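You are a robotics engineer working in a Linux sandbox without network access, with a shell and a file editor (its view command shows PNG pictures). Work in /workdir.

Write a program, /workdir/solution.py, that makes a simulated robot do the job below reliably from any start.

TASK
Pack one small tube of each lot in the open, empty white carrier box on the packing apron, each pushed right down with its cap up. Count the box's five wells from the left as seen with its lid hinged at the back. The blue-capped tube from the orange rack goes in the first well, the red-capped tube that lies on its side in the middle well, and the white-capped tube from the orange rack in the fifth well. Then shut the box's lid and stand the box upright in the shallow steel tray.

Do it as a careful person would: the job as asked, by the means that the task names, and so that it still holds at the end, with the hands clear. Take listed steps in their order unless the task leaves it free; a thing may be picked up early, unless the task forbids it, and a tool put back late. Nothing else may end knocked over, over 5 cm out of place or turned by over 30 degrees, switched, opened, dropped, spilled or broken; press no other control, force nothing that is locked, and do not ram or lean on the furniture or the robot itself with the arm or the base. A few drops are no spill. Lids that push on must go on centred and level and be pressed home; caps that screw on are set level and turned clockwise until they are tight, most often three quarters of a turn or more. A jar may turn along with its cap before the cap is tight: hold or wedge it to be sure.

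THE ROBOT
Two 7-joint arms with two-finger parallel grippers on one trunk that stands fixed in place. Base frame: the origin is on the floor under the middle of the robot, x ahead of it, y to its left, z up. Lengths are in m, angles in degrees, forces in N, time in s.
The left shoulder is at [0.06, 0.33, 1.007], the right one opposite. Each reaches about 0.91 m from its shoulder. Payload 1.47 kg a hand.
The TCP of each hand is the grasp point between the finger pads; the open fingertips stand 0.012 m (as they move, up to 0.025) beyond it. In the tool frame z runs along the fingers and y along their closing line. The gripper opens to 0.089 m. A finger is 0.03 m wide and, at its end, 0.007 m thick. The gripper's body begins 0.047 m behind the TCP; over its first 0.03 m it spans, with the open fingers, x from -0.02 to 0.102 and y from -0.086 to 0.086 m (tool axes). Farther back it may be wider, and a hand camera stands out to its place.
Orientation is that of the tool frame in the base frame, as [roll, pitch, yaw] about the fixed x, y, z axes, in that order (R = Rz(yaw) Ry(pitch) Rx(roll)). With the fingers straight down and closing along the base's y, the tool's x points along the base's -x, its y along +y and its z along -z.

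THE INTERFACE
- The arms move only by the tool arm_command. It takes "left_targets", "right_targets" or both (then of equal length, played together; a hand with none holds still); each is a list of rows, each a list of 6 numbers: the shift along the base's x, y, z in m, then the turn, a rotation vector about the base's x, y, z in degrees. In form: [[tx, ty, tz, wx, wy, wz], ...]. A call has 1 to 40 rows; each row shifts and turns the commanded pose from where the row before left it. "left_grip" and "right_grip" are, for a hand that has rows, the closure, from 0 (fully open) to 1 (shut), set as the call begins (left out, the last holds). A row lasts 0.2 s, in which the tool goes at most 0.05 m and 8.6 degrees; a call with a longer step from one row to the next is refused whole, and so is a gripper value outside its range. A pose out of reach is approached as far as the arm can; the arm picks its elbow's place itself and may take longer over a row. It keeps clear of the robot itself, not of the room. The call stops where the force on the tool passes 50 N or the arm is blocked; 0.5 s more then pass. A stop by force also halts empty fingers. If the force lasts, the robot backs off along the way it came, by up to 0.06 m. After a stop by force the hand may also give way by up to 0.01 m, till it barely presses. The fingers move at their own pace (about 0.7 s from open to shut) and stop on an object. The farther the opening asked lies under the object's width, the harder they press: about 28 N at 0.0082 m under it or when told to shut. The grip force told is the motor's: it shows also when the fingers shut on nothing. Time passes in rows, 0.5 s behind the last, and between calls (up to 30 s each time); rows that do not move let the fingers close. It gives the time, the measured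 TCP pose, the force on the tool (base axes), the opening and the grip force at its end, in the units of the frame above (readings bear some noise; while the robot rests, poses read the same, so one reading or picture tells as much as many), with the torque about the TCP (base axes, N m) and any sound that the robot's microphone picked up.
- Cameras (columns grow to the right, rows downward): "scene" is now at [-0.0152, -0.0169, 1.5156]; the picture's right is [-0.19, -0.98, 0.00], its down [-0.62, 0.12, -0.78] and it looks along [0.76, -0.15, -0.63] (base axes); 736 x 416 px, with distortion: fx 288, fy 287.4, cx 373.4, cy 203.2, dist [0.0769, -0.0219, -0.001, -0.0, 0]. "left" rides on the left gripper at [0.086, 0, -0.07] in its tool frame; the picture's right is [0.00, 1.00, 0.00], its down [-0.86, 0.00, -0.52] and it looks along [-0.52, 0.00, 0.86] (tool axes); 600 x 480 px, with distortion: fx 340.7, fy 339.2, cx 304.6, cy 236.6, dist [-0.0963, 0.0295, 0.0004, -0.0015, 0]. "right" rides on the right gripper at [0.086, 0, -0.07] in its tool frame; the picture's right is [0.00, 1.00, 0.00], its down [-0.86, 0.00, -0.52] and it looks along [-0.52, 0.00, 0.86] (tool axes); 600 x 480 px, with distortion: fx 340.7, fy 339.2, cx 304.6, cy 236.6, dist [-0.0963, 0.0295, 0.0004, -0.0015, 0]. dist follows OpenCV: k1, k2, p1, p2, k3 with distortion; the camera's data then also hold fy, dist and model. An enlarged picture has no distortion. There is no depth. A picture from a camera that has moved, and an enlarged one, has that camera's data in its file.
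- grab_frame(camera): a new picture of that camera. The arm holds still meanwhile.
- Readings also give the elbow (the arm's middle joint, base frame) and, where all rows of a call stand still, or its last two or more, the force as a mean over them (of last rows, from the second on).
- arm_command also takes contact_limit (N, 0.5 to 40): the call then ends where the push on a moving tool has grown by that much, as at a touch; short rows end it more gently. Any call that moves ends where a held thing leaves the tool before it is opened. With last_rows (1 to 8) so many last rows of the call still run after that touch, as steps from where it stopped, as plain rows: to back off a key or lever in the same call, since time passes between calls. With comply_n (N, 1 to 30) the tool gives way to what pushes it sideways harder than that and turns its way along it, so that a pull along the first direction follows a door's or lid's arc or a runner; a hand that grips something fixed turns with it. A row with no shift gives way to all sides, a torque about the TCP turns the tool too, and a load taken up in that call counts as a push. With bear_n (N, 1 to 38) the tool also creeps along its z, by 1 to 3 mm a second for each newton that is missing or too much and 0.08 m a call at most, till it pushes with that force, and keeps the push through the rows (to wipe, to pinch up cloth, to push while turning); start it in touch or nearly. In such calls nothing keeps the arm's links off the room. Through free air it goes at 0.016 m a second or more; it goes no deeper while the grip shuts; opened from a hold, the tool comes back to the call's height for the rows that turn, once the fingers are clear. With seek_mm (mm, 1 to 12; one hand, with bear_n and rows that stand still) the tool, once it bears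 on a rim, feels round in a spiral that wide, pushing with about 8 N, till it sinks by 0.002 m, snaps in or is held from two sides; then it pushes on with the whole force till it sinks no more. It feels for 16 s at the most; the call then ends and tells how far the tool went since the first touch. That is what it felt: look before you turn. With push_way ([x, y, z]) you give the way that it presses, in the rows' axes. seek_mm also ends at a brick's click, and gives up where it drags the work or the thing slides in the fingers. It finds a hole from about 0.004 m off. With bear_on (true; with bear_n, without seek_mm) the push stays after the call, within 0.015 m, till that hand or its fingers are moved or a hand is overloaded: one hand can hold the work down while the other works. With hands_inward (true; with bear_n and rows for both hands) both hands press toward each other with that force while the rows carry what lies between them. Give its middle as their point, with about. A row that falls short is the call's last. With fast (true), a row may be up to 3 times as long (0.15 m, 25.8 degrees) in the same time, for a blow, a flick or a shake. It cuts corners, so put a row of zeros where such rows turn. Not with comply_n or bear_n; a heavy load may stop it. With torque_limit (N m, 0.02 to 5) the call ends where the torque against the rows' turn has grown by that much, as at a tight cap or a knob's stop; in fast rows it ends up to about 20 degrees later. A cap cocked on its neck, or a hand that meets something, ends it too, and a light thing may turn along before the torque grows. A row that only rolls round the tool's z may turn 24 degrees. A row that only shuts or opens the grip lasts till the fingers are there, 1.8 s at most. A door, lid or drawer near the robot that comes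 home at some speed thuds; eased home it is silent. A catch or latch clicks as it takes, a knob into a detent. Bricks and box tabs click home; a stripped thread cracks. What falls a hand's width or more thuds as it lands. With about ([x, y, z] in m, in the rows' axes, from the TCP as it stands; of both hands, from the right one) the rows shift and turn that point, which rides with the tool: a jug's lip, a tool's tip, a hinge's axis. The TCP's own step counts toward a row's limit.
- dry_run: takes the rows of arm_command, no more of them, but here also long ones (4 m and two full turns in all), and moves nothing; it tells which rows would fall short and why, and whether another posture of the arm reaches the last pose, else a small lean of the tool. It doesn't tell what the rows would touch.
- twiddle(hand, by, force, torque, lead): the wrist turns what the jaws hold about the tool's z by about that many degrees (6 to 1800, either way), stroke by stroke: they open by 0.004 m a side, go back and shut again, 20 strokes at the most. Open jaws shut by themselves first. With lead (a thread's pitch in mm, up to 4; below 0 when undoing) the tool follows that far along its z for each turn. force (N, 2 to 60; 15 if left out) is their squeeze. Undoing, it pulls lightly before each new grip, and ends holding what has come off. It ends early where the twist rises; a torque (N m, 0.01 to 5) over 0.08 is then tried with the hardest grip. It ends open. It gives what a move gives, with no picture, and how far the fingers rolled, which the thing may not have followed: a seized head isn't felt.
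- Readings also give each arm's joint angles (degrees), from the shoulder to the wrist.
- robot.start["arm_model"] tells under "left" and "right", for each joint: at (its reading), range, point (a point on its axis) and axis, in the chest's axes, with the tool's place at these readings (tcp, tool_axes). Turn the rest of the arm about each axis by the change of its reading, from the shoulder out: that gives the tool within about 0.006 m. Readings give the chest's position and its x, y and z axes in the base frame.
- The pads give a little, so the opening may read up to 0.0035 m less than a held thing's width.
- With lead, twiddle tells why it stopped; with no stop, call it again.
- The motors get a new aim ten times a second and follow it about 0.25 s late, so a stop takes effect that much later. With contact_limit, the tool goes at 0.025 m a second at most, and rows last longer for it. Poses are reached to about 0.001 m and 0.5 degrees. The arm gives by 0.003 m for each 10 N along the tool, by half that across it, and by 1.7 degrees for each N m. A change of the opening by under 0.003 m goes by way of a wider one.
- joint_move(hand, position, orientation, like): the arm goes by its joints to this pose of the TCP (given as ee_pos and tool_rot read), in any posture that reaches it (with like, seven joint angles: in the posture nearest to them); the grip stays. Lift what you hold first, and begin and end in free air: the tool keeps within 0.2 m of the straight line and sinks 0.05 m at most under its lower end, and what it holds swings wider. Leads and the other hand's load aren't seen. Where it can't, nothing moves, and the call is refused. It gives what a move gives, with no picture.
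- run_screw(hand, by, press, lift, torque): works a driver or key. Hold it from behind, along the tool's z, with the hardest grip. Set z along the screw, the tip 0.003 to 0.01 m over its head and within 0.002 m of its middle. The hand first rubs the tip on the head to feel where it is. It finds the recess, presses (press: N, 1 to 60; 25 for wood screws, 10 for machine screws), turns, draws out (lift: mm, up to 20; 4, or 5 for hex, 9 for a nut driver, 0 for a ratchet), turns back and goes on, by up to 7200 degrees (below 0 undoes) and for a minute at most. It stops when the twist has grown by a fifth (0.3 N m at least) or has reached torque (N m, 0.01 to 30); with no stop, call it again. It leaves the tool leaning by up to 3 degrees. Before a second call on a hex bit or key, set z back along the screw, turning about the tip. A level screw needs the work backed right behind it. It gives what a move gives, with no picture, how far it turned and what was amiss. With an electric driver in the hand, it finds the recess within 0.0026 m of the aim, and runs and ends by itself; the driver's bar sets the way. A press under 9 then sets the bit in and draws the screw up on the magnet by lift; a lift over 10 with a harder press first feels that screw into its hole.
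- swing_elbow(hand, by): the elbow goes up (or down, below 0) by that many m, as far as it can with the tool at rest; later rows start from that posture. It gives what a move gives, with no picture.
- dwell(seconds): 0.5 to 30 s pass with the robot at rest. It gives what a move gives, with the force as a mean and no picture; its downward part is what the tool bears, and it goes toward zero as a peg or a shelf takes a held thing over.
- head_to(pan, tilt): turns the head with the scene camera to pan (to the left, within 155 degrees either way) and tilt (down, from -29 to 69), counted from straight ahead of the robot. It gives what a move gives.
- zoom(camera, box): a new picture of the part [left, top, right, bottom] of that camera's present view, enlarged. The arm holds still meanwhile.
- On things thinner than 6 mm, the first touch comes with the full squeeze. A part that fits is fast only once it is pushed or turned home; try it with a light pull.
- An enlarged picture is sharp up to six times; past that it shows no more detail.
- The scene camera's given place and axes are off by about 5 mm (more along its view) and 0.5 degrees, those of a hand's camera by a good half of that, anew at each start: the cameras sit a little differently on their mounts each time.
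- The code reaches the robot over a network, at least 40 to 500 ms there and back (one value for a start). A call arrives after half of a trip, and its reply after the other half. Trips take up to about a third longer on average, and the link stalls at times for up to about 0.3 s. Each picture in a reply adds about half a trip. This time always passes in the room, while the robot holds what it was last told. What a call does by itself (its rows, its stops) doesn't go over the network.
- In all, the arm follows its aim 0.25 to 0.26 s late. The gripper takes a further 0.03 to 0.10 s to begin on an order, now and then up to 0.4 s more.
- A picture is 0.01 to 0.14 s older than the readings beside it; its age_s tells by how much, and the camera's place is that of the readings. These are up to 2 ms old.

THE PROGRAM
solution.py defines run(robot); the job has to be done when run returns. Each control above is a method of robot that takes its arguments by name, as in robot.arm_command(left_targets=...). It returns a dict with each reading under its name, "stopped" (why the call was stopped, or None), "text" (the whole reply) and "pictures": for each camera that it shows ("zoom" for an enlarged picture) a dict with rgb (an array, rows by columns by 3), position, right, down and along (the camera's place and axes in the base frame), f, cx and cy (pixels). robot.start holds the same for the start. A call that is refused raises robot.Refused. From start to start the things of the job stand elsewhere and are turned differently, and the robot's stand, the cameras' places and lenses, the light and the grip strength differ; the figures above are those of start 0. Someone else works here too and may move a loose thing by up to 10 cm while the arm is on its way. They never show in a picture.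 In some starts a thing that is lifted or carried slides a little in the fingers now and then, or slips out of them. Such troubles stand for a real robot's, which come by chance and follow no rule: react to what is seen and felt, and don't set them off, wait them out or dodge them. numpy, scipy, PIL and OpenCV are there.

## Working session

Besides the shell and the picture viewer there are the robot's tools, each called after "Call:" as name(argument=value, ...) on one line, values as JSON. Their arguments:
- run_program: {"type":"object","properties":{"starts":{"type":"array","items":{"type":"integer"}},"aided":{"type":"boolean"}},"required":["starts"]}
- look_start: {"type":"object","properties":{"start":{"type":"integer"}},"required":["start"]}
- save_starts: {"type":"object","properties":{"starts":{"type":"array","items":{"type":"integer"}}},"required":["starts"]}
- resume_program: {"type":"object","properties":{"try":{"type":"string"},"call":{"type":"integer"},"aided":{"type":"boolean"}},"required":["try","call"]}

Start 0 reads:
time_s: 0.0
left_ee_pos: [0.3921, 0.2463, 1.1402]
left_tool_rot: [180.0, 0.1, -180.0]
left_contact_force: [1.4, 1.1, -0.4]
left_torque: [0.01, 0.02, 0.0]
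left_opening: 0.0888
left_grip_force: 0.0
left_joint angles: [86.3, -42.3, -43.4, 110.0, -28.3, 101.9, -135.0]
left_elbow: [0.0834, 0.502, 1.2492]
right_ee_pos: [0.3625, -0.148, 1.1149]
right_tool_rot: [180.0, 0.0, -180.0]
right_contact_force: [0.7, 0.1, -0.5]
right_torque: [-0.01, 0.02, 0.02]
right_opening: 0.0889
right_grip_force: 0.1
right_joint angles: [57.5, -25.3, -19.8, 115.3, -8.3, 88.7, -140.4]
right_elbow: [0.0323, -0.4088, 1.291]
chest position: [-0.0, -0.0, 1.007]
chest axes: [[1.0, -0.0002, 0.0], [0.0002, 1.0, 0.0], [0.0, 0.0, 1.0]]
head pan, tilt: [-11.0, 38.9]
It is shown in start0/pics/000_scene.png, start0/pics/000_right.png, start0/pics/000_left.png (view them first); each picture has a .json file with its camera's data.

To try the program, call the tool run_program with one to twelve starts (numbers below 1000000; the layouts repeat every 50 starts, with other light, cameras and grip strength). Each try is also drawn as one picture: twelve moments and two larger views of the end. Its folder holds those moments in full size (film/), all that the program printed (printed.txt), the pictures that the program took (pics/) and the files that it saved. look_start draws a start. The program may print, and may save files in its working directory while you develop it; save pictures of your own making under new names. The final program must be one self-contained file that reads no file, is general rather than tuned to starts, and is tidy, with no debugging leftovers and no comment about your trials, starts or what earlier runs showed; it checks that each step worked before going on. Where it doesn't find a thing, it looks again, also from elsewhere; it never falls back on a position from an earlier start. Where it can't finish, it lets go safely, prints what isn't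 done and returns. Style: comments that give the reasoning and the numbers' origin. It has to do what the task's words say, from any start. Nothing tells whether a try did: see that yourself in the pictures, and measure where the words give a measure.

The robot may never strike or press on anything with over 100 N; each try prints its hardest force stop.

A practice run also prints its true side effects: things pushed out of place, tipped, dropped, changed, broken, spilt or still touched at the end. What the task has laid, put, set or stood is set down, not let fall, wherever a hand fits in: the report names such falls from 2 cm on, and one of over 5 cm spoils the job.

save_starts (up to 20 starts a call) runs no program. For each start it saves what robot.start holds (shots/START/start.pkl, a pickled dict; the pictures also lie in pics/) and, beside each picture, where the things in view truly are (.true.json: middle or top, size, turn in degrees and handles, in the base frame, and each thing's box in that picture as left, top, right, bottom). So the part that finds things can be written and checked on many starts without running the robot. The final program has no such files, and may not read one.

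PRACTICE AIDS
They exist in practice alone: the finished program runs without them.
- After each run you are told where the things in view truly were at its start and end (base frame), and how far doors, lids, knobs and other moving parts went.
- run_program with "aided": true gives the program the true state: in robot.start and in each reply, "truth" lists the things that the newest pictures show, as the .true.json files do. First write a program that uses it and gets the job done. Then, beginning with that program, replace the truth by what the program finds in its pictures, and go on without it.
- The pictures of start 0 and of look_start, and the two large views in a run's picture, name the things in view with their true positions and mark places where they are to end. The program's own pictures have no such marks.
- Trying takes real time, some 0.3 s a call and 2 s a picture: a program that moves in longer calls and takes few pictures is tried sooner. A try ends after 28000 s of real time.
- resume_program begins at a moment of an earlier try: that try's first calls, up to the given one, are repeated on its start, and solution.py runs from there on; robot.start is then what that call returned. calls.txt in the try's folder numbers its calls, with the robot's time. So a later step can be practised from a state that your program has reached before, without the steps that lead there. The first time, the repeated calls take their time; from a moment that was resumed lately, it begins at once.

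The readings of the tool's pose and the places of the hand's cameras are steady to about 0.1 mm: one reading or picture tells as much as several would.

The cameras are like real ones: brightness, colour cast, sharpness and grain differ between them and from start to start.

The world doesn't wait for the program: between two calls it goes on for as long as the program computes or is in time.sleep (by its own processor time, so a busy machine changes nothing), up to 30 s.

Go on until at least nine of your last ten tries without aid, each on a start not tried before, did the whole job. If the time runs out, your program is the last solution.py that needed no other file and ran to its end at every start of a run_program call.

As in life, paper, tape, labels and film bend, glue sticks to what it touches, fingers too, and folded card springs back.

```bash
cd /workdir; ls -laR . | head -50; cat start0/pics/*.json; nproc; free -g; python3 -c "import cv2, scipy, numpy; print(cv2.__version__, scipy.__version__, numpy.__version__)"
```

```text
.:
total 16
drwxr-xr-x  4 agent agent 4096 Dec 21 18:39 .
drwxr-xr-x 22 root  root  4096 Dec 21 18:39 ..
drwxr-xr-x  2 agent agent 4096 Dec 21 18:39 pics
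drwxr-xr-x  3 agent agent 4096 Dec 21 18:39 start0

./pics:
total 8
drwxr-xr-x 2 agent agent 4096 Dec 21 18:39 .
drwxr-xr-x 4 agent agent 4096 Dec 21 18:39 ..

./start0:
total 12
drwxr-xr-x 3 agent agent 4096 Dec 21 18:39 .
drwxr-xr-x 4 agent agent 4096 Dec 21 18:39 ..
drwxr-xr-x 2 agent agent 4096 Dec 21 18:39 pics

./start0/pics:
total 1080
drwxr-xr-x 2 agent agent   4096 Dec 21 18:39 .
drwxr-xr-x 3 agent agent   4096 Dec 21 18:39 ..
-rw-r--r-- 1 agent agent    276 Jan  1  1970 000_left.json
-rw-r--r-- 1 agent agent 329649 Jan  1  1970 000_left.png
-rw-r--r-- 1 agent agent    274 Jan  1  1970 000_right.json
-rw-r--r-- 1 agent agent 318773 Jan  1  1970 000_right.png
-rw-r--r-- 1 agent agent    277 Jan  1  1970 000_scene.json
-rw-r--r-- 1 agent agent 432248 Jan  1  1970 000_scene.png
{"position": [0.3056, 0.2475, 1.2099], "right": [-0.0006, 1.0, -0.0008], "down": [0.8559, 0.0009, 0.5171], "along": [0.5171, -0.0003, -0.8559], "f": 340.7, "cx": 304.6, "cy": 236.6, "fy": 339.2, "dist": [-0.0963, 0.0295, 0.0004, -0.0015, 0], "model": "radial", "age_s": 0.063}{"position": [0.276, -0.1481, 1.1843], "right": [0.0002, 1.0, -0.0011], "down": [0.8567, 0.0003, 0.5158], "along": [0.5158, -0.001, -0.8567], "f": 340.7, "cx": 304.6, "cy": 236.6, "fy": 339.2, "dist": [-0.0963, 0.0295, 0.0004, -0.0015, 0], "model": "radial", "age_s": 0.093}{"position": [-0.0152, -0.0169, 1.5156], "right": [-0.1912, -0.9815, 0.0], "down": [-0.6169, 0.1202, -0.7778], "along": [0.7634, -0.1487, -0.6285], "f": 288.0, "cx": 373.4, "cy": 203.2, "fy": 287.4, "dist": [0.0769, -0.0219, -0.001, -0.0, 0], "model": "radial", "age_s": 0.084}2
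               total        used        free      shared  buff/cache   available
Mem:               3           0           3           0           0           3
Swap:              0           0           0
4.12.0 1.16.1 2.3.5
```

View /workdir/start0/pics/000_scene.png

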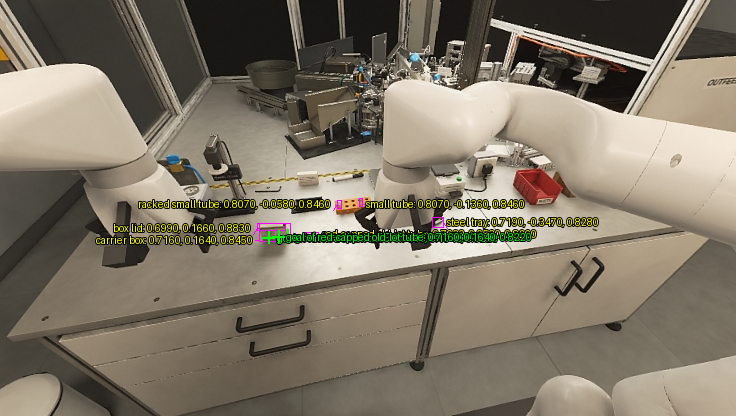

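View /workdir/start0/pics/000_right.png

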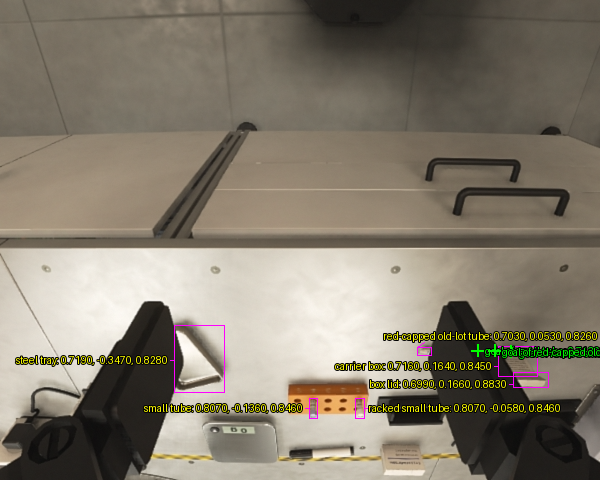

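View /workdir/start0/pics/000_left.png

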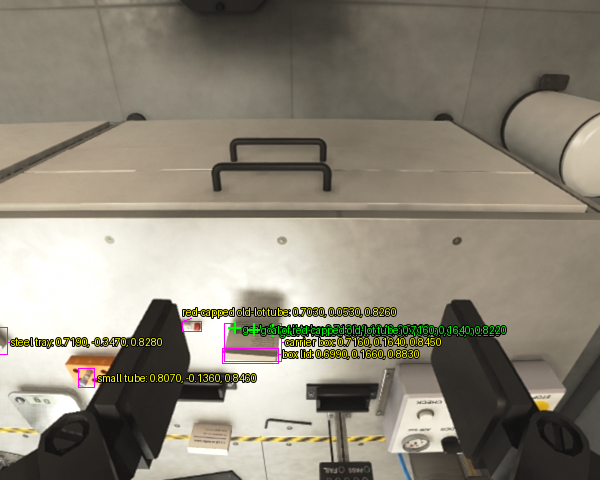

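Call:
save_starts(starts=[0,1,2,3,4,5,6,7,8,9,10,11,12,13,14,15,16,17,18,19])

```text
shots/0: start.pkl, pics/000_scene.true.json, pics/000_right.true.json, pics/000_left.true.json
shots/1: start.pkl, pics/000_scene.true.json, pics/000_right.true.json, pics/000_left.true.json
shots/2: start.pkl, pics/000_scene.true.json, pics/000_right.true.json, pics/000_left.true.json
shots/3: start.pkl, pics/000_scene.true.json, pics/000_right.true.json, pics/000_left.true.json
shots/4: start.pkl, pics/000_scene.true.json, pics/000_right.true.json, pics/000_left.true.json
shots/5: start.pkl, pics/000_scene.true.json, pics/000_right.true.json, pics/000_left.true.json
shots/6: start.pkl, pics/000_scene.true.json, pics/000_right.true.json, pics/000_left.true.json
shots/7: start.pkl, pics/000_scene.true.json, pics/000_right.true.json, pics/000_left.true.json
shots/8: start.pkl, pics/000_scene.true.json, pics/000_right.true.json, pics/000_left.true.json
shots/9: start.pkl, pics/000_scene.true.json, pics/000_right.true.json, pics/000_left.true.json
shots/10: start.pkl, pics/000_scene.true.json, pics/000_right.true.json, pics/000_left.true.json
shots/11: start.pkl, pics/000_scene.true.json, pics/000_right.true.json, pics/000_left.true.json
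shots/12: start.pkl, pics/000_scene.true.json, pics/000_right.true.json, pics/000_left.true.json
shots/13: start.pkl, pics/000_scene.true.json, pics/000_right.true.json, pics/000_left.true.json
shots/14: start.pkl, pics/000_scene.true.json, pics/000_right.true.json, pics/000_left.true.json
shots/15: start.pkl, pics/000_scene.true.json, pics/000_right.true.json, pics/000_left.true.json
shots/16: start.pkl, pics/000_scene.true.json, pics/000_right.true.json, pics/000_left.true.json
shots/17: start.pkl, pics/000_scene.true.json, pics/000_right.true.json, pics/000_left.true.json
shots/18: start.pkl, pics/000_scene.true.json, pics/000_right.true.json, pics/000_left.true.json
shots/19: start.pkl, pics/000_scene.true.json, pics/000_right.true.json, pics/000_left.true.json
```

Call:
look_start(start=1)

```text
time_s: 0.0
left_ee_pos: [0.3636, 0.1448, 1.0875]
left_tool_rot: [180.0, 0.0, 180.0]
left_contact_force: [-0.1, -0.8, -0.1]
left_torque: [0.02, -0.02, 0.03]
left_opening: 0.0888
left_grip_force: 0.1
left_joint angles: [55.4, -25.3, -18.6, 120.0, -7.9, 84.1, -140.7]
left_elbow: [0.0287, 0.4034, 1.2928]
right_ee_pos: [0.354, -0.1669, 1.1221]
right_tool_rot: [180.0, 0.0, 180.0]
right_contact_force: [0.0, 0.9, -0.5]
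right_torque: [0.0, 0.02, 0.0]
right_opening: 0.0887
right_grip_force: 0.0
right_joint angles: [64.7, -30.0, -25.1, 116.1, -12.3, 91.5, -137.7]
right_elbow: [0.0342, -0.4366, 1.2835]
chest position: [0.0, 0.0, 1.007]
chest axes: [[1.0, 0.0, 0.0], [0.0, 1.0, 0.0], [0.0, 0.0, 1.0]]
head pan, tilt: [-21.7, 41.7]
pictures: runs/002_start1/pics/000_scene.png, runs/002_start1/pics/000_right.png, runs/002_start1/pics/000_left.png
```

```bash
cd /workdir; ls -R shots/0 runs; for f in shots/0/pics/*.true.json; do echo $f; cat $f; echo; done; python3 -c "
import pickle
d=pickle.load(open('shots/0/start.pkl','rb'))
for k,v in d.items():
    if k=='pictures':
        for c,p in v.items(): print(c,{a:(b.shape if hasattr(b,'shape') and b.ndim>1 else b) for a,b in p.items()})
    else: print(k,':',v)
"
```

```text
runs:
002_start1

runs/002_start1:
pics

runs/002_start1/pics:
000_left.json
000_left.png
000_right.json
000_right.png
000_scene.json
000_scene.png

shots/0:
pics
start.pkl

shots/0/pics:
000_left.json
000_left.png
000_left.true.json
000_right.json
000_right.png
000_right.true.json
000_scene.json
000_scene.png
000_scene.true.json
shots/0/pics/000_left.true.json
{"time_s": 0.0, "things": [{"name": "small tube", "centre": [0.807, -0.136, 0.846], "size": [0.013, 0.013, 0.047], "yaw": -90.0, "tilt": 0, "foot_top_z": [0.823, 0.87], "box": [78, 368, 94, 387]}, {"name": "first well of the carrier box in dial pocket 4", "top": [0.713, 0.134, 0.822], "size": [0.012, 0.012], "yaw": 84.0}, {"name": "racked small tube", "centre": [0.807, -0.058, 0.846], "size": [0.013, 0.013, 0.047], "yaw": -90.0, "tilt": 0, "foot_top_z": [0.823, 0.87]}, {"name": "last well of the carrier box in dial pocket 4", "top": [0.719, 0.194, 0.822], "size": [0.012, 0.012], "yaw": 84.0}, {"name": "red-capped old-lot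 tube", "centre": [0.703, 0.053, 0.826], "size": [0.013, 0.013, 0.047], "yaw": 0.0, "tilt": 88, "foot_top_z": [0.817, 0.834], "box": [182, 321, 201, 331]}, {"name": "middle well of the carrier box in dial pocket 4", "top": [0.716, 0.164, 0.822], "size": [0.012, 0.012], "yaw": 84.0}, {"name": "box lid", "centre": [0.699, 0.166, 0.883], "handles": [[0.694, 0.166, 0.89]], "moves": "turns", "axis": [-0.1, -1.0, 0.0], "pivot": [0.705, 0.165, 0.871], "now": 120.0, "shut_open": [0.0, 115.0], "box": [222, 348, 278, 363]}, {"name": "carrier box", "centre": [0.716, 0.164, 0.845], "size": [0.08, 0.022, 0.051], "yaw": 84.0, "tilt": 0, "foot_top_z": [0.82, 0.871], "box": [224, 323, 281, 361]}, {"name": "steel tray", "centre": [0.719, -0.347, 0.828], "size": [0.13, 0.09, 0.016], "yaw": -158.0, "tilt": 0, "foot_top_z": [0.82, 0.836], "box": [-9, 327, 7, 354]}]}
shots/0/pics/000_right.true.json
{"time_s": 0.0, "things": [{"name": "small tube", "centre": [0.807, -0.136, 0.846], "size": [0.013, 0.013, 0.047], "yaw": -90.0, "tilt": 0, "foot_top_z": [0.823, 0.87], "box": [309, 398, 317, 418]}, {"name": "first well of the carrier box in dial pocket 4", "top": [0.713, 0.134, 0.822], "size": [0.012, 0.012], "yaw": 84.0}, {"name": "racked small tube", "centre": [0.807, -0.058, 0.846], "size": [0.013, 0.013, 0.047], "yaw": -90.0, "tilt": 0, "foot_top_z": [0.823, 0.87], "box": [355, 398, 364, 418]}, {"name": "last well of the carrier box in dial pocket 4", "top": [0.719, 0.194, 0.822], "size": [0.012, 0.012], "yaw": 84.0}, {"name": "red-capped old-lot tube", "centre": [0.703, 0.053, 0.826], "size": [0.013, 0.013, 0.047], "yaw": 0.0, "tilt": 88, "foot_top_z": [0.817, 0.834], "box": [417, 347, 431, 355]}, {"name": "middle well of the carrier box in dial pocket 4", "top": [0.716, 0.164, 0.822], "size":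 [0.012, 0.012], "yaw": 84.0}, {"name": "box lid", "centre": [0.699, 0.166, 0.883], "handles": [[0.694, 0.166, 0.89]], "moves": "turns", "axis": [-0.1, -1.0, 0.0], "pivot": [0.705, 0.165, 0.871], "now": 120.0, "shut_open": [0.0, 115.0], "box": [513, 372, 548, 387]}, {"name": "carrier box", "centre": [0.716, 0.164, 0.845], "size": [0.08, 0.022, 0.051], "yaw": 84.0, "tilt": 0, "foot_top_z": [0.82, 0.871], "box": [498, 346, 537, 376]}, {"name": "steel tray", "centre": [0.719, -0.347, 0.828], "size": [0.13, 0.09, 0.016], "yaw": -158.0, "tilt": 0, "foot_top_z": [0.82, 0.836], "box": [174, 325, 224, 392]}]}
shots/0/pics/000_scene.true.json
{"time_s": 0.0, "things": [{"name": "small tube", "centre": [0.807, -0.136, 0.846], "size": [0.013, 0.013, 0.047], "yaw": -90.0, "tilt": 0, "foot_top_z": [0.823, 0.87], "box": [359, 198, 362, 206]}, {"name": "first well of the carrier box in dial pocket 4", "top": [0.713, 0.134, 0.822], "size": [0.012, 0.012], "yaw": 84.0}, {"name": "racked small tube", "centre": [0.807, -0.058, 0.846], "size": [0.013, 0.013, 0.047], "yaw": -90.0, "tilt": 0, "foot_top_z": [0.823, 0.87], "box": [337, 200, 341, 208]}, {"name": "last well of the carrier box in dial pocket 4", "top": [0.719, 0.194, 0.822], "size": [0.012, 0.012], "yaw": 84.0}, {"name": "red-capped old-lot tube", "centre": [0.703, 0.053, 0.826], "size": [0.013, 0.013, 0.047], "yaw": 0.0, "tilt": 88, "foot_top_z": [0.817, 0.834], "box": [303, 232, 318, 236]}, {"name": "middle well of the carrier box in dial pocket 4", "top": [0.716, 0.164, 0.822], "size": [0.012, 0.012], "yaw": 84.0}, {"name": "box lid", "centre": [0.699, 0.166, 0.883], "handles": [[0.694, 0.166, 0.89]], "moves": "turns", "axis": [-0.1, -1.0, 0.0], "pivot": [0.705, 0.165, 0.871], "now": 120.0, "shut_open": [0.0, 115.0], "box": [257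, 223, 285, 230]}, {"name": "carrier box", "centre": [0.716, 0.164, 0.845], "size": [0.08, 0.022, 0.051], "yaw": 84.0, "tilt": 0, "foot_top_z": [0.82, 0.871], "box": [259, 223, 290, 241]}, {"name": "steel tray", "centre": [0.719, -0.347, 0.828], "size": [0.13, 0.09, 0.016], "yaw": -158.0, "tilt": 0, "foot_top_z": [0.82, 0.836], "box": [432, 217, 443, 227]}]}
stopped : None
text : time_s: 0.0
left_ee_pos: [0.3921, 0.2463, 1.1402]
left_tool_rot: [180.0, 0.1, -180.0]
left_contact_force: [1.4, 1.1, -0.4]
left_torque: [0.01, 0.02, 0.0]
left_opening: 0.0888
left_grip_force: 0.0
left_joint angles: [86.3, -42.3, -43.4, 110.0, -28.3, 101.9, -135.0]
left_elbow: [0.0834, 0.502, 1.2492]
right_ee_pos: [0.3625, -0.148, 1.1149]
right_tool_rot: [180.0, 0.0, -180.0]
right_contact_force: [0.7, 0.1, -0.5]
right_torque: [-0.01, 0.02, 0.02]
right_opening: 0.0889
right_grip_force: 0.1
right_joint angles: [57.5, -25.3, -19.8, 115.3, -8.3, 88.7, -140.4]
right_elbow: [0.0323, -0.4088, 1.291]
chest position: [-0.0, -0.0, 1.007]
chest axes: [[1.0, -0.0002, 0.0], [0.0002, 1.0, 0.0], [0.0, 0.0, 1.0]]
head pan, tilt: [-11.0, 38.9]
time_s : 0.0
left_ee_pos : [0.3921, 0.2463, 1.1402]
left_tool_rot : [180.0, 0.1, -180.0]
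left_contact_force : [1.4, 1.1, -0.4]
left_torque : [0.01, 0.02, 0.0]
left_opening : 0.0888
left_grip_force : 0.0
left_joint angles : [86.3, -42.3, -43.4, 110.0, -28.3, 101.9, -135.0]
left_elbow : [0.0834, 0.502, 1.2492]
right_ee_pos : [0.3625, -0.148, 1.1149]
right_tool_rot : [180.0, 0.0, -180.0]
right_contact_force : [0.7, 0.1, -0.5]
right_torque : [-0.01, 0.02, 0.02]
right_opening : 0.0889
right_grip_force : 0.1
right_joint angles : [57.5, -25.3, -19.8, 115.3, -8.3, 88.7, -140.4]
right_elbow : [0.0323, -0.4088, 1.291]
chest position : [-0.0, -0.0, 1.007]
chest axes : [[1.0, -0.0002, 0.0], [0.0002, 1.0, 0.0], [0.0, 0.0, 1.0]]
head pan, tilt : [-11.0, 38.9]
scene {'position': array([-0.0152, -0.0169,  1.5156]), 'right': array([-0.1912, -0.9815,  0.    ]), 'down': array([-0.6169,  0.1202, -0.7778]), 'along': array([ 0.7634, -0.1487, -0.6285]), 'f': 288.0, 'cx': 373.4, 'cy': 203.2, 'fy': 287.4, 'dist': array([ 0.0769, -0.0219, -0.001 , -0.    ,  0.    ]), 'model': 'radial', 'age_s': 0.084, 'rgb': (416, 736, 3)}
right {'position': array([ 0.276 , -0.1481,  1.1843]), 'right': array([ 2.0e-04,  1.0e+00, -1.1e-03]), 'down': array([8.567e-01, 3.000e-04, 5.158e-01]), 'along': array([ 0.5158, -0.001 , -0.8567]), 'f': 340.7, 'cx': 304.6, 'cy': 236.6, 'fy': 339.2, 'dist': array([-0.0963,  0.0295,  0.0004, -0.0015,  0.    ]), 'model': 'radial', 'age_s': 0.093, 'rgb': (480, 600, 3)}
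left {'position': array([0.3056, 0.2475, 1.2099]), 'right': array([-6.e-04,  1.e+00, -8.e-04]), 'down': array([0.8559, 0.0009, 0.5171]), 'along': array([ 5.171e-01, -3.000e-04, -8.559e-01]), 'f': 340.7, 'cx': 304.6, 'cy': 236.6, 'fy': 339.2, 'dist': array([-0.0963,  0.0295,  0.0004, -0.0015,  0.    ]), 'model': 'radial', 'age_s': 0.063, 'rgb': (480, 600, 3)}
arm_model : {'left': {'at': [86.28, -42.34, -43.38, 110.03, -28.3, 101.9, -134.97], 'range': [[-175.0, 175.0], [-116.0, 118.0], [-175.0, 175.0], [-3.0, 181.0], [-175.0, 175.0], [-95.0, 178.0], [-175.0, 175.0]], 'point': [[0.06, 0.33, 0.0], [0.06, 0.33, 0.0], [0.0472, 0.5269, 0.2166], [0.085, 0.5011, 0.2423], [0.3378, 0.3, 0.3799], [0.3378, 0.3, 0.3799], [0.3917, 0.2463, 0.283]], 'axis': [[0.0, 0.0, -1.0], [0.9979, 0.0649, 0.0], [0.0437, -0.6722, -0.7391], [0.6924, 0.5537, -0.4626], [-0.6916, 0.692, -0.2069], [0.7071, 0.7071, 0.0014], [-0.0015, -0.0004, 1.0]], 'slides': [False, False, False, False, False, False, False], 'tcp': [0.3919, 0.2464, 0.1332], 'tool_axes': [[-1.0, -0.0006, -0.0015], [-0.0006, 1.0, 0.0004], [0.0015, 0.0004, -1.0]]}, 'right': {'at': [57.46, -25.26, -19.8, 115.3, -8.31, 88.66, -140.36], 'range': [[-175.0, 175.0], [-116.0, 118.0], [-175.0, 175.0], [-3.0, 181.0], [-175.0, 175.0], [-95.0, 178.0], [-175.0, 175.0]], 'point': [[0.06, -0.33, 0.0], [0.06, -0.33, 0.0], [-0.0073, -0.4354, 0.265], [0.0317, -0.4073, 0.2861], [0.304, -0.1964, 0.3547], [0.304, -0.1964, 0.3547], [0.3626, -0.148, 0.2577]], 'axis': [[0.0, 0.0, 1.0], [-0.843, 0.5379, 0.0], [-0.2296, -0.3598, 0.9043], [-0.6284, 0.7643, 0.1445], [0.7701, 0.6375, -0.0234], [-0.6377, 0.7703, 0.0], [-0.0001, 0.0, -1.0]], 'slides': [False, False, False, False, False, False, False], 'tcp': [0.3625, -0.148, 0.1079], 'tool_axes': [[-1.0, 0.0002, 0.0001],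 [0.0002, 1.0, 0.0], [-0.0001, 0.0, -1.0]]}}
```

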